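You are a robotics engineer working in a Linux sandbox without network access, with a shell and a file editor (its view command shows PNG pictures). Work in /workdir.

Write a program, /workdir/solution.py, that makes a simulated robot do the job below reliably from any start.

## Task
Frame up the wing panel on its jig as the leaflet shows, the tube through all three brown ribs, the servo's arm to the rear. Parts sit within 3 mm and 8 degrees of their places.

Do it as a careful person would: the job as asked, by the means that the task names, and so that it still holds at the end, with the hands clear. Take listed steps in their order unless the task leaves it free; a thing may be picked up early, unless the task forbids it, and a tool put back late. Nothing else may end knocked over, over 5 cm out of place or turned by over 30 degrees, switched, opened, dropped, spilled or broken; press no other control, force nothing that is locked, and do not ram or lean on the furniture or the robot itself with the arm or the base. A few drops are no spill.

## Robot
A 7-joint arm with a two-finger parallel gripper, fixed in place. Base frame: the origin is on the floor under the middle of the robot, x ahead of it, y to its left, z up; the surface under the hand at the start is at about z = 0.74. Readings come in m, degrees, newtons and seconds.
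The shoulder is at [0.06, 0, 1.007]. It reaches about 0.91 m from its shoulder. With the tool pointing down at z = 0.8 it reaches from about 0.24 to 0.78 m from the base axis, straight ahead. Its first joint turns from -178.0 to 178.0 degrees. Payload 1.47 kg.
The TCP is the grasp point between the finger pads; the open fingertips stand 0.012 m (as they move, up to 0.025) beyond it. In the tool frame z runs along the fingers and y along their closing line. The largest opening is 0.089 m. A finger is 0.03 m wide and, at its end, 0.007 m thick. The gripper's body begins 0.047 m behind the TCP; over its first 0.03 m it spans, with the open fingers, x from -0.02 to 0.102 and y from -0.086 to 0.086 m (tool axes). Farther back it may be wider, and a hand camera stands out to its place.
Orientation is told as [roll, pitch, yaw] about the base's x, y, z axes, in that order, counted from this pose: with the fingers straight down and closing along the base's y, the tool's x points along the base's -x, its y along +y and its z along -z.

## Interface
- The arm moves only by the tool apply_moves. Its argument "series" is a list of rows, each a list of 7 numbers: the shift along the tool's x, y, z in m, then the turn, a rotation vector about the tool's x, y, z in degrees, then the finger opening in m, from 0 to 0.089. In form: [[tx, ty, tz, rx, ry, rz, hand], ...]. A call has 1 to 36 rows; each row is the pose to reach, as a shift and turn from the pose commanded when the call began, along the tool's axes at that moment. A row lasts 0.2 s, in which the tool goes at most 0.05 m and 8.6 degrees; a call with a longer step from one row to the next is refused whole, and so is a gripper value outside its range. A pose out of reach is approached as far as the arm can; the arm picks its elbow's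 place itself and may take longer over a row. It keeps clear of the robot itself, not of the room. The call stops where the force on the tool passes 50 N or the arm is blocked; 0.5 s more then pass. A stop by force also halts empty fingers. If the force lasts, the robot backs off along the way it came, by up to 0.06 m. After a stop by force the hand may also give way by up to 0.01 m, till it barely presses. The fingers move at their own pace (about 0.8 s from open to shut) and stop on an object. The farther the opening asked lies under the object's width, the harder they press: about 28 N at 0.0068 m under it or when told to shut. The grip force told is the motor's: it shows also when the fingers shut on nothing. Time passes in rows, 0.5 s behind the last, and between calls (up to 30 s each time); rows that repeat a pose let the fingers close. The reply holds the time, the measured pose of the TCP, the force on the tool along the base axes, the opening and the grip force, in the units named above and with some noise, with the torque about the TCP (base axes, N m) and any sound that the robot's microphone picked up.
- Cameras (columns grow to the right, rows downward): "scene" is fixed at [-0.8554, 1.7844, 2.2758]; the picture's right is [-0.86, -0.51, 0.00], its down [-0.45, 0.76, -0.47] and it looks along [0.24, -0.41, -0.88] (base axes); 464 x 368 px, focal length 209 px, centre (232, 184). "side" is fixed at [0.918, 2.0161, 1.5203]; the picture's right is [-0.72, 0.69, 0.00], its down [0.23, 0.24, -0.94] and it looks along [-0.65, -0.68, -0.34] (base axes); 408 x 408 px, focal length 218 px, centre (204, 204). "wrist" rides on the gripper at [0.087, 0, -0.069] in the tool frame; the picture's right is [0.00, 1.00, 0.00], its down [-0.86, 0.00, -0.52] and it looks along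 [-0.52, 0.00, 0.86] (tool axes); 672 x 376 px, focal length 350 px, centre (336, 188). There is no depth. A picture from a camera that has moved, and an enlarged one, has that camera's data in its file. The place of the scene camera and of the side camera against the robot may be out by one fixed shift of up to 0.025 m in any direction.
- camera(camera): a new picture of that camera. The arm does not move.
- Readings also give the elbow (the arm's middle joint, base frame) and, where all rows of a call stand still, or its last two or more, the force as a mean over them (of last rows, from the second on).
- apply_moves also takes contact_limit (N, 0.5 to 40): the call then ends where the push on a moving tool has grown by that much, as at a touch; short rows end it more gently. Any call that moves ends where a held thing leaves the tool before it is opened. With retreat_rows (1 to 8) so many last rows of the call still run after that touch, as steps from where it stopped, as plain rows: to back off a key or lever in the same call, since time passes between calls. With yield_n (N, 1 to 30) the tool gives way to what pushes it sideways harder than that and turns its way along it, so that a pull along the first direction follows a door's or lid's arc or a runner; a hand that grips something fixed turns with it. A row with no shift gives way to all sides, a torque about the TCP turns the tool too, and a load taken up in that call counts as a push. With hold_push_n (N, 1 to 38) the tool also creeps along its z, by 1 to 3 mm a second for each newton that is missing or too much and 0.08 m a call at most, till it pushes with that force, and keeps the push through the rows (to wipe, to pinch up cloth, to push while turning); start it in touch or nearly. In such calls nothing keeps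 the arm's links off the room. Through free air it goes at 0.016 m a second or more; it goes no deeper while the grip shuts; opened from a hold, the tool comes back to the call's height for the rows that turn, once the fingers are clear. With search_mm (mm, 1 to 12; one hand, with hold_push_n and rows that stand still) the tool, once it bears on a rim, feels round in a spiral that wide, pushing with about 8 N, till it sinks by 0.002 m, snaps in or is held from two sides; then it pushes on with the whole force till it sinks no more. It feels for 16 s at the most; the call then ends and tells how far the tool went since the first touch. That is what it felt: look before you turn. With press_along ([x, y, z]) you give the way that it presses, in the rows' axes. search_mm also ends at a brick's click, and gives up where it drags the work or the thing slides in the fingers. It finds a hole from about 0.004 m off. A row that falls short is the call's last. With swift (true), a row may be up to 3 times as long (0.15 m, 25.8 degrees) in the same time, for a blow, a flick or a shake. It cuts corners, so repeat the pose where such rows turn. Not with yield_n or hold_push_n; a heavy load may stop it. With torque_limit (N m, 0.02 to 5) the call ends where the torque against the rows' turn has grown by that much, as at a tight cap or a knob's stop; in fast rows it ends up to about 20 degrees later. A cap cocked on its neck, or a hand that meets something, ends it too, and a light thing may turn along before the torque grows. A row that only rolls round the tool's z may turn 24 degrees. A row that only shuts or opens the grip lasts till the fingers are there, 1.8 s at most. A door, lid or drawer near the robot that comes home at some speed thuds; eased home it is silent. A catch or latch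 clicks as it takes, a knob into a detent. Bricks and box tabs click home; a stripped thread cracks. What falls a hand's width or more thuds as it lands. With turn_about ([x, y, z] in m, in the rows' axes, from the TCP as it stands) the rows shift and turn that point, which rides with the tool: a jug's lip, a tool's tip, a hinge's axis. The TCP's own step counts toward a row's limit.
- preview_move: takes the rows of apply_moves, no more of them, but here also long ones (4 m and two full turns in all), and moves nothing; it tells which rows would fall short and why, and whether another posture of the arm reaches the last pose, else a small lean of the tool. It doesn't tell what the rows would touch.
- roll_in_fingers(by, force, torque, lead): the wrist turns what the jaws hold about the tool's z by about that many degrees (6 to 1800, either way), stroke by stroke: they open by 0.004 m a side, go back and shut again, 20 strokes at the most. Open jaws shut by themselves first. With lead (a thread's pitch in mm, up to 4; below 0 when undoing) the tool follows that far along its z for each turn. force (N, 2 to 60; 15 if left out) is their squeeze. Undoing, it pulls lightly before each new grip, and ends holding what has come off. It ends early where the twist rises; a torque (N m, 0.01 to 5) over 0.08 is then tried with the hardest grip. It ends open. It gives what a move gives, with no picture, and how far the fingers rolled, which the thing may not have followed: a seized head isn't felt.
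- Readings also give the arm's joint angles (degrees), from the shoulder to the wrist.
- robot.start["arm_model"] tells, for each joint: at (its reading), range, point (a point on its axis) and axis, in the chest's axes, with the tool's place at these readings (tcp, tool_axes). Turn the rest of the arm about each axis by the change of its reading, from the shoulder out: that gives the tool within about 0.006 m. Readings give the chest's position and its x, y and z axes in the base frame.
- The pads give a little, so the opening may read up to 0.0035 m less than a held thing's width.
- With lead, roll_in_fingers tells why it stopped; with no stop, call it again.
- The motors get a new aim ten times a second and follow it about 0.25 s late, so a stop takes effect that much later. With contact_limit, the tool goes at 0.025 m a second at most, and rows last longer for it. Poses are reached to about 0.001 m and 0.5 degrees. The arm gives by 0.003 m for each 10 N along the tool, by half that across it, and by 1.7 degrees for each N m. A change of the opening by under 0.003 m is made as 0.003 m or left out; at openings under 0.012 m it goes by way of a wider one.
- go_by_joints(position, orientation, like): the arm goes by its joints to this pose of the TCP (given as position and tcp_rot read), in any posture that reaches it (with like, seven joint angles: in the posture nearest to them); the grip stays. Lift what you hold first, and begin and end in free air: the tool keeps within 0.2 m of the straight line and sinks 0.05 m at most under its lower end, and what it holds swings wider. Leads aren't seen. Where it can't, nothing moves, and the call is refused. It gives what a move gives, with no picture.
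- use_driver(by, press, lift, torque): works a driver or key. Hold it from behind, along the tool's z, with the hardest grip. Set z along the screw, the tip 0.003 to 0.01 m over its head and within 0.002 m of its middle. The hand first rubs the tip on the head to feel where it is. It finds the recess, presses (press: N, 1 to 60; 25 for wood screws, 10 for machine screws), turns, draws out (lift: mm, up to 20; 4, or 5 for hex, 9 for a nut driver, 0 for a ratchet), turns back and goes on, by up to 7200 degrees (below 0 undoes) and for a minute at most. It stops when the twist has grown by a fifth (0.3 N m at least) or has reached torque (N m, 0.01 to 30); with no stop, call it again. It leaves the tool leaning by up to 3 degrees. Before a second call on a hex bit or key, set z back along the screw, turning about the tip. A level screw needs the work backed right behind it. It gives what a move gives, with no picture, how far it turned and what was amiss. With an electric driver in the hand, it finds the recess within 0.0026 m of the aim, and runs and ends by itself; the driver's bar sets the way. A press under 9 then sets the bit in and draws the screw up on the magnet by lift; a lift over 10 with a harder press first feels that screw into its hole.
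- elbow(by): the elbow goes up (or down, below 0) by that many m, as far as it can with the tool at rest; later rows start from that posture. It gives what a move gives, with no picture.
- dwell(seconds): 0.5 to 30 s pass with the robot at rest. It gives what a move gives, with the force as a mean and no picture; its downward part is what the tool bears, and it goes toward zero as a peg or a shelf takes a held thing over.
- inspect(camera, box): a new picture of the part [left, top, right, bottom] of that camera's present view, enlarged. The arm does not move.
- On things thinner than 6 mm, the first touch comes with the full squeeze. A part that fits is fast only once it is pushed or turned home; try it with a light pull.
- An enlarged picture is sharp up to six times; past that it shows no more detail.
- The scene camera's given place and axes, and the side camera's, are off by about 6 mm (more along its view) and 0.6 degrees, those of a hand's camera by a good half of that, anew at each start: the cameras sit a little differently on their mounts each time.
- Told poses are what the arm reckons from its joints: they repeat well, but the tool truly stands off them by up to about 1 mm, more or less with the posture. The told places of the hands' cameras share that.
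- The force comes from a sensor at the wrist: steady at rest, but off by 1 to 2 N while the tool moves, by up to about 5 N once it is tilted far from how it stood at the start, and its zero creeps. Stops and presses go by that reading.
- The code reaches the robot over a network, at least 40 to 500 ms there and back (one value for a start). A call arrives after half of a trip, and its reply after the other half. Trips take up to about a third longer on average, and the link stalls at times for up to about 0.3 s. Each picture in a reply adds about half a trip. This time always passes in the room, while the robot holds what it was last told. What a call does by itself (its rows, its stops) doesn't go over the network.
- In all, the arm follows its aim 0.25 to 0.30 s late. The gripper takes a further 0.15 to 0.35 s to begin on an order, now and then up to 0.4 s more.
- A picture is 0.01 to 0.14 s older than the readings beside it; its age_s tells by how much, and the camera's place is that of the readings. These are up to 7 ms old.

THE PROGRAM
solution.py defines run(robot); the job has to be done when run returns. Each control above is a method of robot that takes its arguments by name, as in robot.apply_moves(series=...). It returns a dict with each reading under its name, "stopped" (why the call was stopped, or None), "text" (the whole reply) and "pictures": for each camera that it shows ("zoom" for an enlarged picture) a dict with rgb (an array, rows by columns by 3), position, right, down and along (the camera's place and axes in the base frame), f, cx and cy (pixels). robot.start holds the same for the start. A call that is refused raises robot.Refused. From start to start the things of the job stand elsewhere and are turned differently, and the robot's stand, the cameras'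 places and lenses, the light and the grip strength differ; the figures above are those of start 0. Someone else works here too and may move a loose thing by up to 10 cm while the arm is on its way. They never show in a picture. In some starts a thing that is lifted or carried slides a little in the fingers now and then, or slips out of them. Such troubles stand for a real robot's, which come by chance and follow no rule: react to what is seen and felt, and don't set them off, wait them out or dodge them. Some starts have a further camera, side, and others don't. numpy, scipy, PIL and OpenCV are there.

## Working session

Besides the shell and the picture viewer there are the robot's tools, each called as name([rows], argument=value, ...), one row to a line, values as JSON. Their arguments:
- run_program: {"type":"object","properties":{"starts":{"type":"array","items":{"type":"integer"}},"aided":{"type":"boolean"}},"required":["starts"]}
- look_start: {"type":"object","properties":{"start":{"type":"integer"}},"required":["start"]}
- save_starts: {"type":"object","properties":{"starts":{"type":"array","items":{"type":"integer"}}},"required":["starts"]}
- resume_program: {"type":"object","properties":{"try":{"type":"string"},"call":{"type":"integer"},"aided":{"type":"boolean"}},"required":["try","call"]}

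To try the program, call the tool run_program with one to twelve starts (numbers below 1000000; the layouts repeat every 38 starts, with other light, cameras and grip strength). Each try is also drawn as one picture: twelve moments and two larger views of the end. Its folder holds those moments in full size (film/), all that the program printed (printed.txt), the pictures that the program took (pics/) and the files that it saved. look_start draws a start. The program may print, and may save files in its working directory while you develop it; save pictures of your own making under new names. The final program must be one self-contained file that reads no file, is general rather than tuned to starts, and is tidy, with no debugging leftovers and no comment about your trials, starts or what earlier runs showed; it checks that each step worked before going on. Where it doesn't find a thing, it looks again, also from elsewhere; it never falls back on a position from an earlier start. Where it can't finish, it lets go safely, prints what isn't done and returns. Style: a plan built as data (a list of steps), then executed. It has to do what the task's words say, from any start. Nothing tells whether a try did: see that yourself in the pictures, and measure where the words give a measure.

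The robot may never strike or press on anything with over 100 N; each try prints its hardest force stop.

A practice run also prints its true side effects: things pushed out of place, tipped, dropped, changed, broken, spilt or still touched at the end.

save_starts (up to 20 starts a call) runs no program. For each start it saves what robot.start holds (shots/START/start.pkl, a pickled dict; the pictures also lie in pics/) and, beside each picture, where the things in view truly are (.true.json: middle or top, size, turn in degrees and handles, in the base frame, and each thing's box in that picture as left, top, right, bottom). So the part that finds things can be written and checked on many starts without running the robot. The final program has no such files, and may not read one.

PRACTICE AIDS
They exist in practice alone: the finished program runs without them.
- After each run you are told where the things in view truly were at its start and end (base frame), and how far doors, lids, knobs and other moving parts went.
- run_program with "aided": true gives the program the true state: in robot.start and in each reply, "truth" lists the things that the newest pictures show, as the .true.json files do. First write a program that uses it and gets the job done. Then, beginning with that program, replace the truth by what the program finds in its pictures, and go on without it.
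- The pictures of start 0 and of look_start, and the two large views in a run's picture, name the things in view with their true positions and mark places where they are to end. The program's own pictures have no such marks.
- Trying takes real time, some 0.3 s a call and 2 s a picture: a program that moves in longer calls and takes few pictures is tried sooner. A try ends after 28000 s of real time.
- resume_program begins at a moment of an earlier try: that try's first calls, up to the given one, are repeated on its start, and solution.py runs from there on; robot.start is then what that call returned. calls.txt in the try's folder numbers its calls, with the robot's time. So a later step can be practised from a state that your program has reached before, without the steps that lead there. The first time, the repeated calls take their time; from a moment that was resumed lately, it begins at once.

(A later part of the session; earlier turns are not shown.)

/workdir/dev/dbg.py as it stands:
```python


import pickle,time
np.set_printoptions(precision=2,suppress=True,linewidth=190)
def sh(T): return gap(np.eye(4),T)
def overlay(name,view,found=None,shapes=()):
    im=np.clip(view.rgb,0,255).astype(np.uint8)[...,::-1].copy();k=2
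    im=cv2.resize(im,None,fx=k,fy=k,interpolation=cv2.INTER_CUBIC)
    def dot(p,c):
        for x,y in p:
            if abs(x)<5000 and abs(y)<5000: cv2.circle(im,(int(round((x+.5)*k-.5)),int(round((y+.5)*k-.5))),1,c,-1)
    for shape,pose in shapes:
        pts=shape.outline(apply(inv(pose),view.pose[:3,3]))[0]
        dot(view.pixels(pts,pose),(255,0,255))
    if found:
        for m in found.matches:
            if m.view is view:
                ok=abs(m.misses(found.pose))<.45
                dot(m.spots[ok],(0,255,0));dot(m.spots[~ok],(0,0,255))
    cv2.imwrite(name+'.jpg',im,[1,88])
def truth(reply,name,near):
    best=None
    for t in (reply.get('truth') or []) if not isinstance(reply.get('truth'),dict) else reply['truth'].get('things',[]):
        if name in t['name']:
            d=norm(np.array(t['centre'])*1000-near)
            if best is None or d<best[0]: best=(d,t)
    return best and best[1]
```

run_program(starts=[2,4,0,1,7,9], aided=true)

```text
start 2: the program ran to its end; ended at 302 s after 242 calls; force stops 0; side effects: none; picture: runs/044_start2/film.png
truly, at the start (base frame, m): tall slotted spar middle [0.65, -0.316, 0.757], turned 0.0 degrees; low slotted spar middle [0.65, -0.35, 0.755], turned 0.0 degrees; wing rib middle [0.726, 0.174, 0.761], turned -90.0 degrees; carbon joiner tube middle [0.52, 0.02, 0.761], turned -90.0 degrees; servo mount middle [0.476, -0.151, 0.759], turned -78.0 degrees; wing servo middle [0.499, -0.238, 0.764], turned 28.0 degrees; carbon top spar middle [0.65, -0.384, 0.762], turned 0.0 degrees; leading edge strip middle [0.65, -0.418, 0.766], turned 0.0 degrees; trailing edge strip middle [0.65, -0.464, 0.763], turned 0.0 degrees; green kit board middle [0.65, -0.09, 0.751],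 turned -90.0 degrees; wing jig middle [0.67, -0.09, 0.759], turned -90.0 degrees
truly, at the end (base frame, m): tall slotted spar middle [0.65, -0.316, 0.757], turned 0.0 degrees; low slotted spar middle [0.65, -0.35, 0.755], turned 0.0 degrees; root rib middle [0.561, 0.137, 0.761], turned -90.0 degrees; wing rib middle [0.561, 0.174, 0.761], turned -90.0 degrees; carbon joiner tube middle [0.52, 0.02, 0.761], turned -90.0 degrees; servo mount middle [0.477, -0.151, 0.759], turned -78.0 degrees; wing servo middle [0.499, -0.238, 0.764], turned 28.0 degrees; leading edge strip middle [0.652, -0.412, 0.766], turned 1.0 degrees; trailing edge strip middle [0.74, -0.089, 0.765], turned -90.0 degrees; wing jig middle [0.67, -0.09, 0.759], turned -90.0 degrees; green kit board middle [0.65, -0.09, 0.751], turned -90.0 degrees; wing panel leaflet middle [0.997, -0.075, 0.873], turned -82.0 degrees
mode 0 /workdir/runs/044_start2
TRUE trailing edge [ -20.31 -346.19    2.53] 0.0 0
trailing edge: the fingers met something on the way down
OK trailing edge
TRUE trailing edge [70.26 -1.08  3.47] -90.0 0

start 4: the program ran to its end; ended at 513 s after 377 calls; force stops 0; side effects: none; picture: runs/044_start4/film.png
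truly, at the start (base frame, m): tall slotted spar middle [0.6, -0.316, 0.757], turned 0.0 degrees; low slotted spar middle [0.6, -0.35, 0.755], turned 0.0 degrees; root rib middle [0.676, 0.211, 0.761], turned -90.0 degrees; root rib middle [0.511, 0.137, 0.761], turned -90.0 degrees; wing rib middle [0.511, 0.285, 0.761], turned -90.0 degrees; wing rib middle [0.511, 0.174, 0.761], turned -90.0 degrees; wing rib middle [0.676, 0.285, 0.761], turned -90.0 degrees; wing rib middle [0.676, 0.248, 0.761], turned -90.0 degrees; wing rib middle [0.676, 0.174, 0.761], turned -90.0 degrees; carbon joiner tube middle [0.47, 0.02, 0.761], turned -90.0 degrees; servo mount middle [0.454, -0.162, 0.759], turned -138.0 degrees; wing servo middle [0.456, -0.281, 0.764], turned -3.0 degrees; carbon top spar middle [0.6, -0.384, 0.762], turned 0.0 degrees; leading edge strip middle [0.6, -0.418, 0.766], turned 0.0 degrees; trailing edge strip middle [0.6, -0.464, 0.763], turned 0.0 degrees; wing jig middle [0.62, -0.09, 0.759], turned -90.0 degrees
truly, at the end (base frame, m): tall slotted spar middle [0.6, -0.316, 0.757], turned 0.0 degrees; low slotted spar middle [0.6, -0.35, 0.755], turned 0.0 degrees; root rib middle [0.511, 0.137, 0.761], turned -90.0 degrees; wing rib middle [0.511, 0.285, 0.761], turned -90.0 degrees; wing rib middle [0.511, 0.174, 0.761], turned -90.0 degrees; wing rib middle [0.676, 0.285, 0.761], turned -90.0 degrees; carbon joiner tube middle [0.47, 0.02, 0.761], turned -90.0 degrees; servo mount middle [0.454, -0.162, 0.759], turned -138.0 degrees; wing servo middle [0.456, -0.281, 0.764], turned -2.0 degrees; carbon top spar middle [0.601, -0.362, 0.756], turned -2.0 degrees; leading edge strip middle [0.602, -0.409, 0.763], turned 3.0 degrees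; trailing edge strip middle [0.598, -0.386, 0.763], turned 3.0 degrees; wing jig middle [0.62, -0.09, 0.759], turned -90.0 degrees; green kit board middle [0.6, -0.09, 0.751], turned -90.0 degrees; wing panel leaflet middle [0.944, -0.028, 0.873], turned -87.0 degrees
mode 1 /workdir/runs/044_start4
TRUE trailing edge [ -21.47 -306.97    8.23] 0.0 33
trailing edge: the fingers met something on the way down
trailing edge: the fingers did not get hold of it
trailing edge: it has fallen over
trailing edge: it has fallen over
trailing edge: it has fallen over
trailing edge: it has fallen over
trailing edge: it has fallen over
trailing edge: it has fallen over
FAILED trailing edge it does not sit in its place
TRUE trailing edge [ -22.46 -294.97    1.23] 3.0 0

start 0: the program ran to its end; ended at 496 s after 413 calls; force stops 0; side effects: none; picture: runs/044_start0/film.png
truly, at the start (base frame, m): tall slotted spar middle [0.5, -0.316, 0.757], turned 0.0 degrees; root rib middle [0.411, 0.248, 0.761], turned -90.0 degrees; root rib middle [0.576, 0.211, 0.761], turned -90.0 degrees; root rib middle [0.411, 0.137, 0.761], turned -90.0 degrees; wing rib middle [0.411, 0.285, 0.761], turned -90.0 degrees; wing rib middle [0.411, 0.211, 0.761], turned -90.0 degrees; wing rib middle [0.411, 0.174, 0.761], turned -90.0 degrees; wing rib middle [0.576, 0.285, 0.761], turned -90.0 degrees; wing rib middle [0.576, 0.248, 0.761], turned -90.0 degrees; wing rib middle [0.576, 0.174, 0.761], turned -90.0 degrees; carbon joiner tube middle [0.37, 0.02, 0.761], turned -90.0 degrees; carbon top spar middle [0.5, -0.384, 0.762], turned 0.0 degrees; leading edge strip middle [0.5, -0.418, 0.766], turned 0.0 degrees; trailing edge strip middle [0.5, -0.464,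 0.763], turned 0.0 degrees; sunscreen middle [0.365, 0.535, 0.781], turned -100.0 degrees; wing jig middle [0.52, -0.09, 0.759], turned -90.0 degrees
truly, at the end (base frame, m): tall slotted spar middle [0.5, -0.316, 0.757], turned 0.0 degrees; low slotted spar middle [0.5, -0.35, 0.755], turned 0.0 degrees; root rib middle [0.576, 0.211, 0.761], turned -90.0 degrees; wing rib middle [0.411, 0.285, 0.761], turned -90.0 degrees; wing rib middle [0.576, 0.285, 0.761], turned -90.0 degrees; wing rib middle [0.576, 0.174, 0.761], turned -90.0 degrees; carbon top spar middle [0.5, -0.385, 0.762], turned 0.0 degrees; leading edge strip middle [0.503, -0.45, 0.764], turned 0.0 degrees; trailing edge strip middle [0.59, -0.09, 0.765], turned -90.0 degrees; green kit board middle [0.5, -0.09, 0.751], turned -90.0 degrees; wing jig middle [0.52, -0.09, 0.759], turned -90.0 degrees
mode 2 /workdir/runs/044_start0
OK trailing edge
TRUE trailing edge [71.16  0.69  3.67] -90.0 0
TRUE leading edge [ -17.8  -315.32    2.47] 0.0 90
leading edge: it is not where it was
leading edge: it is not where it was
leading edge: it is not where it was
leading edge: it is not where it was
leading edge: the arm did not get through (stopped in row 3: the held thing left the tool; the commanded pose is now the measured one)
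leading edge: it is not where it was
FAILED leading edge it does not sit in its place
TRUE leading edge [ -16.8  -347.32    2.47] 0.0 90
Traceback (most recent call last):
  File "solution.py", line 1494, in run
    try: (globals().get('test') or run0)(robot)
         ~~~~~~~~~~~~~~~~~~~~~~~~~~~~~~~^^^^^^^
  File "solution.py", line 1527, in test
    b.drag(p,pose,-8*np.sign(way),way);b.let_go(p);tell(p);inst(LE)
                                       ~~~~~~~~^^^
  File "solution.py", line 1213, in let_go
    arm.go(arm.pose @ at(z=-25), pace=6, rest=0)
    ~~~~~~^^^^^^^^^^^^^^^^^^^^^^^^^^^^^^^^^^^^^^
  File "solution.py", line 650, in go
    raise Trouble(f"the arm did not get through ({self.reply['stopped'] or 'out of reach'})")
<run_path>.Trouble: the arm did not get through (stopped in row 3: the held thing left the tool; the commanded pose is now the measured one)

start 1: the program ran to its end; ended at 639 s after 542 calls; force stops 0; side effects: none; picture: runs/044_start1/film.png
truly, at the start (base frame, m): tall slotted spar middle [0.6, -0.366, 0.757], turned 0.0 degrees; low slotted spar middle [0.6, -0.4, 0.755], turned 0.0 degrees; root rib middle [0.511, 0.198, 0.761], turned -90.0 degrees; root rib middle [0.676, 0.161, 0.761], turned -90.0 degrees; root rib middle [0.511, 0.087, 0.761], turned -90.0 degrees; wing rib middle [0.511, 0.235, 0.761], turned -90.0 degrees; wing rib middle [0.511, 0.161, 0.761], turned -90.0 degrees; wing rib middle [0.511, 0.124, 0.761], turned -90.0 degrees; wing rib middle [0.676, 0.235, 0.761], turned -90.0 degrees; wing rib middle [0.676, 0.198, 0.761], turned -90.0 degrees; wing rib middle [0.676, 0.124, 0.761], turned -90.0 degrees; carbon joiner tube middle [0.47, -0.03, 0.761], turned -90.0 degrees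; servo mount middle [0.465, -0.179, 0.759], turned 0.0 degrees; wing servo middle [0.42, -0.191, 0.764], turned 170.0 degrees; carbon top spar middle [0.6, -0.434, 0.762], turned 0.0 degrees; leading edge strip middle [0.6, -0.468, 0.766], turned 0.0 degrees
truly, at the end (base frame, m): tall slotted spar middle [0.6, -0.366, 0.757], turned 0.0 degrees; low slotted spar middle [0.6, -0.4, 0.755], turned 0.0 degrees; root rib middle [0.511, 0.198, 0.761], turned -90.0 degrees; root rib middle [0.676, 0.161, 0.761], turned -90.0 degrees; root rib middle [0.511, 0.087, 0.761], turned -90.0 degrees; wing rib middle [0.511, 0.235, 0.761], turned -90.0 degrees; wing rib middle [0.511, 0.161, 0.761], turned -90.0 degrees; wing rib middle [0.511, 0.124, 0.761], turned -90.0 degrees; wing rib middle [0.676, 0.235, 0.761], turned -90.0 degrees; wing rib middle [0.676, 0.198, 0.761], turned -90.0 degrees; wing rib middle [0.676, 0.124, 0.761], turned -90.0 degrees; carbon joiner tube middle [0.47, -0.03, 0.761], turned -90.0 degrees; servo mount middle [0.465, -0.18, 0.759], turned 0.0 degrees; wing servo middle [0.421, -0.191, 0.764], turned 170.0 degrees; carbon top spar middle [0.6, -0.433, 0.762], turned 0.0 degrees; leading edge strip middle [0.6, -0.465, 0.764], turned -1.0 degrees
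truly, parts that move: teal mailer front wall turns from 90 (shut) to 0 (open) degrees: 0 at the start, 0 to 0 on the way, 0 at the end
mode 3 /workdir/runs/044_start1
trailing edge: the fingers did not get hold of it
OK trailing edge
TRUE trailing edge [72.57 -1.14  3.61] -90.0 0
TRUE leading edge [ -19.11 -349.22    4.54] 0.0 0
OK leading edge
TRUE leading edge [-70.43  -1.27   6.44] -90.0 0
TRUE leading edge [ -19.14 -316.22    2.54] 0.0 90
leading edge: the fingers met something on the way down
leading edge: it is not between the fingers
leading edge: it is not between the fingers
leading edge: it is not between the fingers
leading edge: it is not between the fingers
leading edge: it is not between the fingers
leading edge: it is not between the fingers
leading edge: it is not between the fingers
FAILED leading edge it does not sit in its place
TRUE leading edge [ -19.13 -326.22    2.54] -1.0 90

start 7: the program ran to its end; ended at 321 s after 227 calls; force stops 0; side effects: none; picture: runs/044_start7/film.png
truly, at the start (base frame, m): tall slotted spar middle [0.65, -0.266, 0.757], turned 0.0 degrees; low slotted spar middle [0.65, -0.3, 0.755], turned 0.0 degrees; root rib middle [0.561, 0.298, 0.761], turned -90.0 degrees; root rib middle [0.726, 0.261, 0.761], turned -90.0 degrees; root rib middle [0.561, 0.187, 0.761], turned -90.0 degrees; wing rib middle [0.561, 0.335, 0.761], turned -90.0 degrees; wing rib middle [0.561, 0.261, 0.761], turned -90.0 degrees; wing rib middle [0.561, 0.224, 0.761], turned -90.0 degrees; wing rib middle [0.726, 0.335, 0.761], turned -90.0 degrees; wing rib middle [0.726, 0.298, 0.761], turned -90.0 degrees; wing rib middle [0.726, 0.224, 0.761], turned -90.0 degrees; carbon joiner tube middle [0.52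, 0.07, 0.761], turned -90.0 degrees; servo mount middle [0.512, -0.1, 0.759], turned -15.0 degrees; wing servo middle [0.529, -0.215, 0.764], turned -153.0 degrees; carbon top spar middle [0.65, -0.334, 0.762], turned 0.0 degrees; leading edge strip middle [0.65, -0.368, 0.766], turned 0.0 degrees
truly, at the end (base frame, m): tall slotted spar middle [0.65, -0.266, 0.757], turned 0.0 degrees; low slotted spar middle [0.65, -0.3, 0.755], turned 0.0 degrees; root rib middle [0.561, 0.298, 0.761], turned -90.0 degrees; root rib middle [0.726, 0.261, 0.761], turned -90.0 degrees; root rib middle [0.561, 0.187, 0.761], turned -90.0 degrees; wing rib middle [0.561, 0.335, 0.761], turned -90.0 degrees; wing rib middle [0.561, 0.261, 0.761], turned -90.0 degrees; wing rib middle [0.561, 0.224, 0.761], turned -90.0 degrees; wing rib middle [0.726, 0.335, 0.761], turned -90.0 degrees; wing rib middle [0.726, 0.298, 0.761], turned -90.0 degrees; wing rib middle [0.726, 0.224, 0.761], turned -90.0 degrees; carbon joiner tube middle [0.52, 0.07, 0.761], turned -90.0 degrees; servo mount middle [0.512, -0.1, 0.759], turned -15.0 degrees; wing servo middle [0.529, -0.215, 0.764], turned -153.0 degrees; carbon top spar middle [0.65, -0.334, 0.762], turned 0.0 degrees; leading edge strip middle [0.599, -0.04, 0.768], turned -90.0 degrees
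mode 4 /workdir/runs/044_start7
OK trailing edge
TRUE trailing edge [71.6   1.36  4.14] -90.0 0
TRUE leading edge [ -20.47 -315.62    5.34] 0.0 0
OK leading edge
TRUE leading edge [-70.41   1.39   6.87] -90.0 0

start 9: the program ran to its end; ended at 290 s after 238 calls; force stops 0; side effects: none; picture: runs/044_start9/film.png
truly, at the start (base frame, m): tall slotted spar middle [0.55, -0.216, 0.757], turned 0.0 degrees; low slotted spar middle [0.55, -0.25, 0.755], turned 0.0 degrees; root rib middle [0.461, 0.237, 0.761], turned -90.0 degrees; wing rib middle [0.461, 0.385, 0.761], turned -90.0 degrees; wing rib middle [0.461, 0.311, 0.761], turned -90.0 degrees; carbon joiner tube middle [0.42, 0.12, 0.761], turned -90.0 degrees; servo mount middle [0.382, 0.037, 0.759], turned 2.0 degrees; carbon top spar middle [0.55, -0.284, 0.762], turned 0.0 degrees; leading edge strip middle [0.55, -0.318, 0.766], turned 0.0 degrees; trailing edge strip middle [0.55, -0.364, 0.763], turned 0.0 degrees; wing jig middle [0.57, 0.01, 0.759], turned -90.0 degrees; green kit board middle [0.55, 0.01, 0.751], turned -90.0 degrees
truly, at the end (base frame, m): tall slotted spar middle [0.55, -0.216, 0.757], turned 0.0 degrees; low slotted spar middle [0.55, -0.25, 0.755], turned 0.0 degrees; root rib middle [0.461, 0.237, 0.761], turned -90.0 degrees; wing rib middle [0.461, 0.385, 0.761], turned -90.0 degrees; wing rib middle [0.461, 0.311, 0.761], turned -90.0 degrees; wing rib middle [0.461, 0.274, 0.761], turned -90.0 degrees; carbon joiner tube middle [0.42, 0.12, 0.761], turned -90.0 degrees; servo mount middle [0.382, 0.037, 0.759], turned 2.0 degrees; wing servo middle [0.336, 0.101, 0.746], turned 166.0 degrees; carbon top spar middle [0.55,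 -0.287, 0.762], turned -1.0 degrees; leading edge strip middle [0.499, 0.01, 0.768], turned -90.0 degrees; trailing edge strip middle [0.64, 0.01, 0.765], turned -90.0 degrees; wing jig middle [0.57, 0.01, 0.759], turned -90.0 degrees; green kit board middle [0.55, 0.01, 0.751], turned -90.0 degrees; wing panel leaflet middle [0.897, -0.01, 0.873], turned -86.0 degrees
mode 5 /workdir/runs/044_start9
OK trailing edge
TRUE trailing edge [68.7   0.72  3.6 ] -90.0 0
OK leading edge
TRUE leading edge [-72.31   0.65   6.45] -90.0 0
TRUE top spar [ -21.16 -281.33    0.6 ] 1.0 0
width 8.1
TRUE top spar [ -21.16 -282.33    0.6 ] 0.0 0
width 8.1
TRUE top spar [ -21.15 -294.33    0.61] 0.0 0
width 8.1
TRUE top spar [ -21.15 -296.33    0.61] -1.0 0
width 8.1
```

```bash
cd /workdir; awk '/TRUE leading edge \[ -19.14/{f=1} f{print}' runs/044_start1/log.txt | grep -v "fit\[search" | cut -c1-160 | awk '!/fit\[measure\]/ || ++n<8' | head -44; echo =====;  awk '/TRUE leading/{f=1} f{print}' runs/044_start0/log.txt | grep -v -E "fit\[(search|measure)" | cut -c1-160 | head -60
```

```text
TRUE leading edge [ -19.14 -316.22    2.54] 0.0 90
   fit[measure] n76 0.53 143 [-0.26 -7.65 -5.57 -0.   -0.12 -0.01] T-m [ 0.7 -1.4  3.2] yaw 0.0 tilt 90
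   fit[measure] n76 0.53 143 [-0.26 -7.65 -5.57 -0.   -0.12 -0.01] T-m [ 0.7 -1.4  3.2] yaw 0.0 tilt 90
   fit[measure] n76 0.64 172 [ 0.23  1.05 -7.09  0.   -0.17 -0.16] T-m [ 0.2 -2.  -1.3] yaw 0.0 tilt 90
   fit[measure] n76 0.48 120 [ 1.23  4.35  3.94 -0.    0.65  0.35] T-m [-0.9 -3.2 -2.4] yaw 0.0 tilt 90
   AT leading edge t 315 err 318.7 [ -19.98 -314.39   -2.74   -0.06   -0.14    0.34] 
   fit[measure] n84 0.67 180 [-1.71 -0.41 -5.29  0.   -0.45 -0.02] T-m [ 2.  -1.5  4. ] yaw 0.0 tilt 90
   fit[measure] n84 0.66 178 [-7.67 -0.41 -5.28  0.   -0.44 -0.02] T-m [ 1.9 -1.5  4. ] yaw 0.0 tilt 90
   fit[measure] n84 0.62 173 [ 0.08 -0.41 -5.31  0.   -0.47 -0.03] T-m [ 6.2 -1.5  4. ] yaw 0.0 tilt 90
   GRASP [-20.   0.   3.] yaw 0 (0, 16)
   fit[take] n85 0.35 38 [ 0.    1.33  0.   -0.    0.   -0.23] T-m [ 2.  -2.9  4. ] yaw 0.0 tilt 90
    tips c [ -40.81 -314.53    6.03] F [ 0.2 -0.1 -0.2] w 15.5 stopped in row 5: the force on the tool changed by as much a
leading edge: the fingers met something on the way down
   AT leading edge t 348 err 319.5 [ -18.88 -315.07    0.67   -0.02   -0.25   -0.38] 
   GRASP [-20.   0.   1.] yaw 0 (0, 16)
   fit[take] n98 0.52 70 [ 0.    0.62 -0.   -0.   -0.   -0.07] T-m [ 0.2  0.2 -4.9] yaw 0.0 tilt 90
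    tips c [ -38.97 -314.88    6.73] F [ 0.2  0.1 -0.1] w 15.5 
    tips c [ -37.79 -314.35    1.53] F [0.2 0.  0.3] w 15.5 
    part   [ -18.44 -314.5    12.24] F [ 0.  -0.1 -0.2] w 0.0 stopped in row 3: the held thing left the tool; the commande
leading edge: it is not between the fingers
   AT leading edge t 388 err 318.7 [ -17.82 -314.07    0.86    0.02   -0.33   -0.56] 
   GRASP [-20.   0.   1.] yaw 0 (0, 16)
   fit[take] n111 0.52 69 [ 0.    0.62 -0.   -0.   -0.   -0.12] T-m [-0.6  0.2 -4.9] yaw -1.0 tilt 90
    tips c [ -37.62 -313.17    6.93] F [ 0.   0.5 -0.1] w 16.1 
    tips c [ -37.24 -313.3     0.83] F [-0.2  0.3  0.4] w 16.1 
    part   [ -18.07 -313.55   13.  ] F [ 0.   0.  -0.1] w 0.0 stopped in row 3: the held thing left the tool; the commande
leading edge: it is not between the fingers
   AT leading edge t 428 err 320.0 [ -17.41 -315.38    1.3     0.01   -0.39   -0.48] 
   GRASP [-20.   0.   1.] yaw 0 (0, 16)
   fit[take] n124 0.52 69 [ 0.    0.39 -0.   -0.   -0.   -0.1 ] T-m [-0.2  0.8 -4.9] yaw -1.0 tilt 90
    tips c [ -37.39 -314.82    7.93] F [0.  0.1 0.5] w 16.1 
    tips c [ -37.32 -314.92    0.53] F [-0.4  0.3 -0.1] w 16.1 
    part c [ -19.28 -327.97   25.06] F [0.02 0.23 0.38] w 0.0 stopped in row 3: the held thing left the tool; the commande
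leading edge: it is not between the fingers
   AT leading edge t 472 err 333.3 [ -18.97 -329.04    2.55    0.     -1.07   -0.63] 
   GRASP [-20.   0.   1.] yaw 0 (1, 22)
   fit[take] n137 0.52 69 [ 0.    0.56 -0.   -0.   -0.   -0.1 ] T-m [-1.2  0.5 -5.1] yaw -1.0 tilt 90
    tips c [ -38.52 -328.5     7.87] F [0.2 0.1 0.2] w 22.0 
    tips c [ -38.5  -328.25    1.27] F [0.  0.2 0.3] w 22.0 
    part   [ -19.82 -327.91   11.15] F [ 0.   0.2 -0.3] w 0.0 stopped in row 4: the held thing left the tool; the commande
leading edge: it is not between the fingers
   AT leading edge t 512 err 330.9 [ -20.4  -326.91    1.83    0.     -0.66   -2.02] 
   GRASP [-20.   0.   1.] yaw 0 (0, 22)
   fit[take] n150 0.52 68 [ 0.    0.54 -0.   -0.   -0.   -0.05] T-m [-0.3  0.4 -5.5] yaw -2.0 tilt 90
=====
TRUE leading edge [ -17.8  -315.32    2.47] 0.0 90
   AT leading edge t 128 err 320.1 [ -19.65 -315.79   -3.28   -0.03   -0.12    0.01] 
   GRASP [-20.   0.   6.] yaw 0 (0, 16)
   fit[take] n39 0.18 25 [-0.    0.6   0.   -0.    0.    1.24] T-m [ 3.2 -0.4  5.6] yaw 0.0 tilt 90
leading edge: it is not where it was
   AT leading edge t 159 err 320.2 [ -21.23 -315.99  -10.13   -0.04   -0.17    0.02] 
   GRASP [20.  0.  6.] yaw 0 (0, 16)
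   fit[take] n52 0.20 30 [ 0.   -0.48  0.   -0.   -0.    1.35] T-m [3.1 0.8 5.8] yaw 0.0 tilt 90
leading edge: it is not where it was
   AT leading edge t 189 err 319.8 [ -21.42 -315.68  -10.21    0.     -0.12    0.03] 
   GRASP [-60.   0.   6.] yaw 0 (0, 16)
   fit[take] n65 0.24 33 [-0.    1.27  0.   -0.    0.    1.38] T-m [ 3.4 -1.   5.5] yaw 0.0 tilt 90
leading edge: it is not where it was
   AT leading edge t 219 err 320.0 [ -21.   -315.77  -10.34   -0.03    0.14   -0.03] 
   GRASP [60.  0.  6.] yaw 0 (0, 16)
   fit[take] n78 0.46 68 [ 0.    1.34  0.   -0.    0.   -0.07] T-m [ 3.5 -1.2  6.2] yaw 0.0 tilt 90
    tips c [  38.52 -314.63    0.69] F [-0.1  0.2 -0.2] w 16.0 
    tips c [  39.06 -314.3    -3.71] F [0.3 0.1 1.1] w 16.0 
    part c [ -19.49 -328.43   -1.03] F [-0.06 -0.15  0.01] w 13.6 
    part   [ -19.39 -328.43   -2.93] F [-0.04 -0.14  0.18] w 13.6 
    part   [ -19.78 -327.53   -4.93] F [-0.14 -0.01  0.15] w 13.6 
    part   [ -20.88 -328.13   -7.03] F [ 0.04 -0.18  0.04] w 13.6 
    part   [ -19.67 -328.03   -8.83] F [ 0.08 -0.06 -0.2 ] w 13.6 
   SINK -5.3
    tips c [ -40.3  -320.59    8.86] F [-0.2  0.   0.6] w 3.2 stopped in row 8: the force on the tool changed by as much a
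    tips c [ -39.8  -338.72    8.93] F [0.  1.4 2.6] w 2.4 
   AT leading edge t 284 err 349.2 [ -18.04 -345.     -2.55   -0.02   -0.15    0.19] 
   GRASP [-20.   0.   1.] yaw 0 (0, 22)
   fit[take] n91 0.18 23 [-0.    0.54  0.   -0.    0.    1.54] T-m [2.7 0.2 5.8] yaw 0.0 tilt 90
leading edge: it is not where it was
   AT leading edge t 315 err 349.5 [ -19.11 -345.29  -10.23   -0.01    0.08    0.29] 
   GRASP [20.  0.  1.] yaw 0 (0, 22)
   fit[take] n104 0.48 71 [ 0.    1.34  0.   -0.    0.   -0.03] T-m [ 3.1 -0.7  6.1] yaw 0.0 tilt 90
    tips c [  -0.77 -343.82   -3.56] F [-0.3 -0.1 -0.2] w 22.4 
    tips c [   0.6  -343.52   -9.96] F [-0.3  0.1  0.1] w 22.4 
    part c [ -19.92 -328.46   -1.36] F [0.21 0.02 0.02] w 14.1 
    part   [ -20.32 -327.76   -3.27] F [ 0.09  0.07 -0.05] w 14.1 
    part   [ -20.01 -327.96   -5.26] F [ 0.11 -0.05  0.01] w 14.1 
    part   [ -19.91 -328.16   -7.26] F [ 0.24 -0.03  0.05] w 14.1 
    part   [ -19.9  -328.16   -9.26] F [0.14 0.02 0.16] w 14.1 
   SINK -5.8
    tips c [ -39.86 -319.9     8.89] F [-0.2 -0.2  0.7] w 2.9 stopped in row 8: the force on the tool changed by as much a
    tips c [ -39.41 -338.6     8.92] F [-0.2  1.7  3.1] w 0.0 
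    tips   [ -40.69 -338.92   19.59] F [-0.1  0.1 -0.5] w 1.6 stopped in row 3: the held thing left the tool; the commande
leading edge: the arm did not get through (stopped in row 3: the held thing left the tool; the commanded pose is now the measured one)
   AT leading edge t 381 err 346.1 [ -17.41 -341.82   -2.84   -0.02   -0.03    0.28] 
   GRASP [20.  0.  1.] yaw 0 (0, 22)
   fit[take] n117 0.19 28 [ 0.   -0.25  0.   -0.   -0.    1.47] T-m [2.1 0.6 5.9] yaw 0.0 tilt 90
leading edge: it is not where it was
   AT leading edge t 412 err 346.1 [ -19.14 -341.9   -10.08   -0.02   -0.09    0.26] 
   GRASP [-60.   0.   1.] yaw 0 (0, 22)
   fit[take] n130 0.47 62 [-0.    1.46  0.   -0.   -0.    0.02] T-m [ 2.7 -1.2  6.8] yaw 0.0 tilt 90
    tips c [ -80.2  -339.89   -3.93] F [ 0.  -0.1  0.2] w 22.1 
    tips c [ -78.68 -340.67  -10.22] F [-0.2 -0.1  0. ] w 22.1 
    part c [ -20.14 -327.48   -0.49] F [-0.04 -0.04 -0.12] w 14.1 
    part   [ -20.03 -327.58   -2.39] F [ 0.01 -0.05 -0.05] w 13.6 
    part   [ -19.53 -328.48   -4.38] F [-0.14 -0.05 -0.05] w 13.6 
    part   [ -20.42 -329.08   -6.49] F [-0.11  0.   -0.2 ] w 13.6 
    part   [ -19.72 -328.28   -8.79] F [-0.1   0.05 -0.15] w 13.6 
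   SINK -5.2
```

```bash
cd /workdir; cat dev/off.py; cat dev/h4.py | head -30; awk '/TRUE trailing/{f=1} f{print}' runs/044_start4/log.txt | grep -v "fit\[search" | cut -c1-140 | awk '/fit\[measure\]/{if($3>0.62)print;next}{print}' | head -50 | cut -c1-130
```

```text
import json,glob,os,sys
from PIL import Image
exec(open('/workdir/dev/main.py').read());exec(open('/workdir/dev/dbg.py').read())
def pics(run,cam='wrist'):
    return sorted(glob.glob(f'/workdir/runs/{run}/pics/*_{cam}.png'),key=lambda f:int(os.path.basename(f).split('_')[0]))
def load(f):
    d=json.load(open(f[:-4]+'.json'));d['rgb']=np.array(Image.open(f).convert('RGB'));return d
import re
class Off:
    def __init__(s,run):
        s.run=run;s.files=pics(run)
        l=[l for l in open(f'/workdir/runs/{run}/log.txt') if l.startswith('JIG')][0]
        n=np.array([float(x) for x in re.findall(r'-?\d+\.?\d*',l)])
        s.jig,s.mounting,s.balance=twist(n[:6]),twist(n[6:12]),n[12:]
        s.seat=frame(Rotation.from_matrix(np.transpose([(0,1,0),(-0.857,0,-0.515),(-0.515,0,0.857)])).as_matrix(),(87,0,-69))
    def view(s,n,width=14):
        v=View(load(s.files[n]),s.balance,s.mounting);v.tool=v.told@inv(s.seat);v.screens=[(fingers(width),v.tool)];return v
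def built(jig,upto):
    parts=[a[0] for _,_,a in make_plan() if a]
    o=[(f,jig) for f in FIXTURES]
    for p in parts:
        if p.name==upto: break
        o+=[(c,jig@p.place) for c in p.shape.coats]
    return o
exec(open('/workdir/dev/off.py').read())
def P(x,y,z,r,p,w): return at(x,y,z,w,p,r)
o=Off('031_start324');oth=built(o.jig,'top spar')
for ns,pose in (((160,161,162,163),P(-17.75,-266.35,0.7,92.21,-0.7,-8.93)),((148,149,150,151),P(4.88,-269.97,1.33,92.22,-0.69,-8.94))):
    views=[o.view(n,12) for n in ns]
    for roll in (0,90):
        g=unrolled(o.jig@pose,TOP_SPAR.middle)@TOP_SPAR.turned(roll=roll)
        f=fit_shape(views,TOP_SPAR,g,slack(TOP_SPAR,2.5,0.01),(4,2,1,.7),oth,at(*TOP_SPAR.middle))
        print(ns,roll,'%.2f'%f.share,f.count,apply(inv(o.jig)@f.pose,TOP_SPAR.middle))
# upright spar in its rack
views=[o.view(n,12) for n in (135,136,137,138)]
for roll in (0,90):
    g=o.jig@at(-20,-294,-2)@TOP_SPAR.turned(roll=roll)
    f=fit_shape(views,TOP_SPAR,g,slack(TOP_SPAR,2.5,0.01),(4,2,1,.7),oth,at(*TOP_SPAR.middle))
    print(roll,'%.2f'%f.share,f.count,apply(inv(o.jig)@f.pose,TOP_SPAR.middle))
TRUE trailing edge [ -21.47 -306.97    8.23] 0.0 33
   fit[measure] n25 0.76 58 [-0.76 -0.9  -0.35 -0.    0.04 -0.04] T-m [-0.7  2.9  4.1] yaw 0.0 tilt 33
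   AT trailing edge t 120 err 323.5 [ -20.97 -310.03    0.12   -0.07    0.07   -0.13] 
   fit[measure] n33 0.83 86 [ 0.55 -0.14  1.34  0.    0.41  0.31] T-m [-1.3  3.1  2.7] yaw 0.0 tilt 33
   fit[measure] n33 0.76 55 [ 0.01  0.38 -0.04  0.   -0.09  0.13] T-m [-6.7  2.5  4.1] yaw 0.0 tilt 33
   fit[measure] n33 0.65 58 [ 0.01  0.35 -0.03  0.   -0.08  0.13] T-m [5.3 2.6 4.1] yaw 0.0 tilt 33
   fit[measure] n33 0.72 44 [ 0.01  0.32  0.12  0.   -0.08  0.2 ] T-m [-12.7   2.6   4. ] yaw 0.0 tilt 33
   fit[measure] n33 0.74 49 [ 0.01  0.41 -0.    0.   -0.09  0.13] T-m [-18.7   2.5   4.1] yaw 0.0 tilt 33
   GRASP [-18.    0.   -3.2] yaw 0 (0, 37)
   fit[take] n34 0.69 44 [-0.   -0.14 -0.    0.    0.   -0.25] T-m [-1.3  3.2  2.7] yaw 0.0 tilt 33
    tips c [ -37.57 -310.06    5.66] F [ 0.2 -0.4  0.6] w 36.8 
    tips c [ -37.59 -310.12    3.83] F [0.  0.  1.1] w 36.4 stopped in row 5: the force on the tool changed by as much a
    tips c [ -39.41 -307.11   19.96] F [-0.1  0.1  0.4] w 3.2 stopped in row 3: the force on the tool changed by as much a
    tips c [ -40.39 -292.52    5.55] F [-0.1  0.   0.1] w 3.2 
trailing edge: the fingers met something on the way down
   AT trailing edge t 222 err 321.3 [  -2.25 -313.8    10.51 -165.96    2.89    0.85] 
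   fit[measure] n64 0.67 70 [ 1.78  1.65 -3.22 -0.    1.22  0.53] T-m [-4.5  1.5 -2.9] yaw 0.0 tilt 0
   fit[measure] n64 0.87 121 [-1.48 -0.5  -6.31 -0.   -2.89  0.79] T-m [-0.8  1.3 -0. ] yaw 0.0 tilt 0
   fit[measure] n64 0.65 75 [ 2.66 -1.09  3.89 -0.   -1.13 -0.59] T-m [-5.2  2.  -2. ] yaw 0.0 tilt 0
   fit[measure] n64 0.64 47 [-3.5   4.68 -1.31  0.    2.12  1.28] T-m [-5.3 -0.2 -3. ] yaw 0.0 tilt 0
   fit[measure] n64 0.64 65 [-4.23  1.66 -3.38 -0.    1.28  0.54] T-m [-4.5  1.5 -2.7] yaw 0.0 tilt 0
   fit[measure] n64 0.87 121 [-7.24 -0.5  -6.3  -0.   -2.89  0.79] T-m [-1.   1.3 -0. ] yaw 0.0 tilt 0
   fit[measure] n64 0.86 120 [ 3.52 -0.51 -6.35 -0.   -2.89  0.8 ] T-m [ 0.2  1.3 -0. ] yaw 0.0 tilt 0
   fit[measure] n64 0.63 57 [-0.22  1.76 -3.62 -0.    1.45  0.56] T-m [-14.5   1.2  -2. ] yaw 0.0 tilt 0
   fit[measure] n64 0.85 110 [-3.1  -0.36 -5.78 -0.   -2.87  0.78] T-m [-11.2   1.3  -0. ] yaw 0.0 tilt 0
   fit[measure] n64 0.63 64 [ 0.05 -1.23  4.54 -0.   -1.42 -0.62] T-m [-14.5   1.5  -1. ] yaw 0.0 tilt 0
   fit[measure] n64 0.74 115 [ 0.58 -0.64 -6.81 -0.   -2.89  0.79] T-m [ 9.2  1.3 -0. ] yaw 0.0 tilt 0
   fit[measure] n64 0.83 101 [-0.3  -0.24 -5.35 -0.   -2.89  0.79] T-m [-20.    1.3  -0. ] yaw 0.0 tilt 0
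   fit[measure] n64 0.66 61 [ 0.04 -1.35  5.07 -0.   -1.65 -0.64] T-m [-20.4   1.2  -0.2] yaw 0.0 tilt 0
   fit[measure] n64 0.65 120 [-12.12  -0.88  -7.72  -0.    -2.87   0.79] T-m [27.9  1.3 -0.1] yaw 0.0 tilt 0
   GRASP [60.   0.  -3.2] yaw 0 (28, 37)
   fit[take] n65 1.00 59 [-0.   -0.22  0.13  0.   -0.08 -0.14] T-m [-0.8  1.6 -0. ] yaw 0.0 tilt 0
    tips c [  35.58 -314.02    6.32] F [ 0.  -0.4  1.6] w 37.2 
    tips c [  38.7  -312.86    4.63] F [-0.1 -3.2  5.7] w 37.6 
trailing edge: the fingers did not get hold of it
   AT trailing edge t 294 err 312.5 [ -46.68 -293.31  -12.24  -90.08   -0.06    2.57] 
   fit[measure] n85 0.69 56 [ 1.76 -0.28  0.06 -0.   -0.02  0.07] T-m [-0.1 -7.7 14. ] yaw 3.0 tilt 0
   fit[measure] n85 0.67 47 [ 0.01 -0.16  0.1  -0.    0.01  0.05] T-m [-4.3 -7.9 14.1] yaw 3.0 tilt 0
   fit[measure] n85 0.69 57 [ 4.54  4.94  1.43 -0.    0.41  0.03] T-m [ 2.9 -3.1 16.9] yaw 3.0 tilt 0
   fit[measure] n85 0.68 48 [ 0.04 -0.27  0.07 -0.   -0.    0.08] T-m [-10.3  -8.2  14. ] yaw 3.0 tilt 0
   fit[measure] n85 0.71 51 [ 0.05 -0.29  0.05 -0.    0.01  0.09] T-m [-16.3  -8.4  14. ] yaw 3.0 tilt 0
trailing edge: it has fallen over
   fit[measure] n89 0.73 53 [-0.    0.63  0.04  0.    0.   -0.01] T-m [ 3.  -3.7 16.5] yaw 3.0 tilt 0
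   fit[measure] n89 0.71 60 [ 0.51 -0.19  0.22 -0.    0.1  -0.  ] T-m [ 2.5 -3.3 16.8] yaw 3.0 tilt 0
   AT trailing edge t 329 err 308.1 [ -25.33 -292.95  -10.9  -166.06   -0.53    2.35] 
   fit[measure] n97 0.89 55 [ 5.43  0.03  1.29 -0.    0.41  0.03] T-m [ 3.  -3.6 18.1] yaw 3.0 tilt 0
   fit[measure] n97 0.78 39 [ 0.    0.32  0.02  0.    0.01 -0.1 ] T-m [-9.5 -4.1 16.6] yaw 3.0 tilt 0
   fit[measure] n97 0.67 51 [-0.    0.12  0.01  0.   -0.    0.03] T-m [-9.5 -3.7 16.8] yaw 3.0 tilt 0
trailing edge: it has fallen over
   fit[measure] n101 0.94 16 [ 0.    0.79  0.05  0.    0.02 -0.28] T-m [ 3.1 -4.2 17.4] yaw 3.0 tilt 0
```

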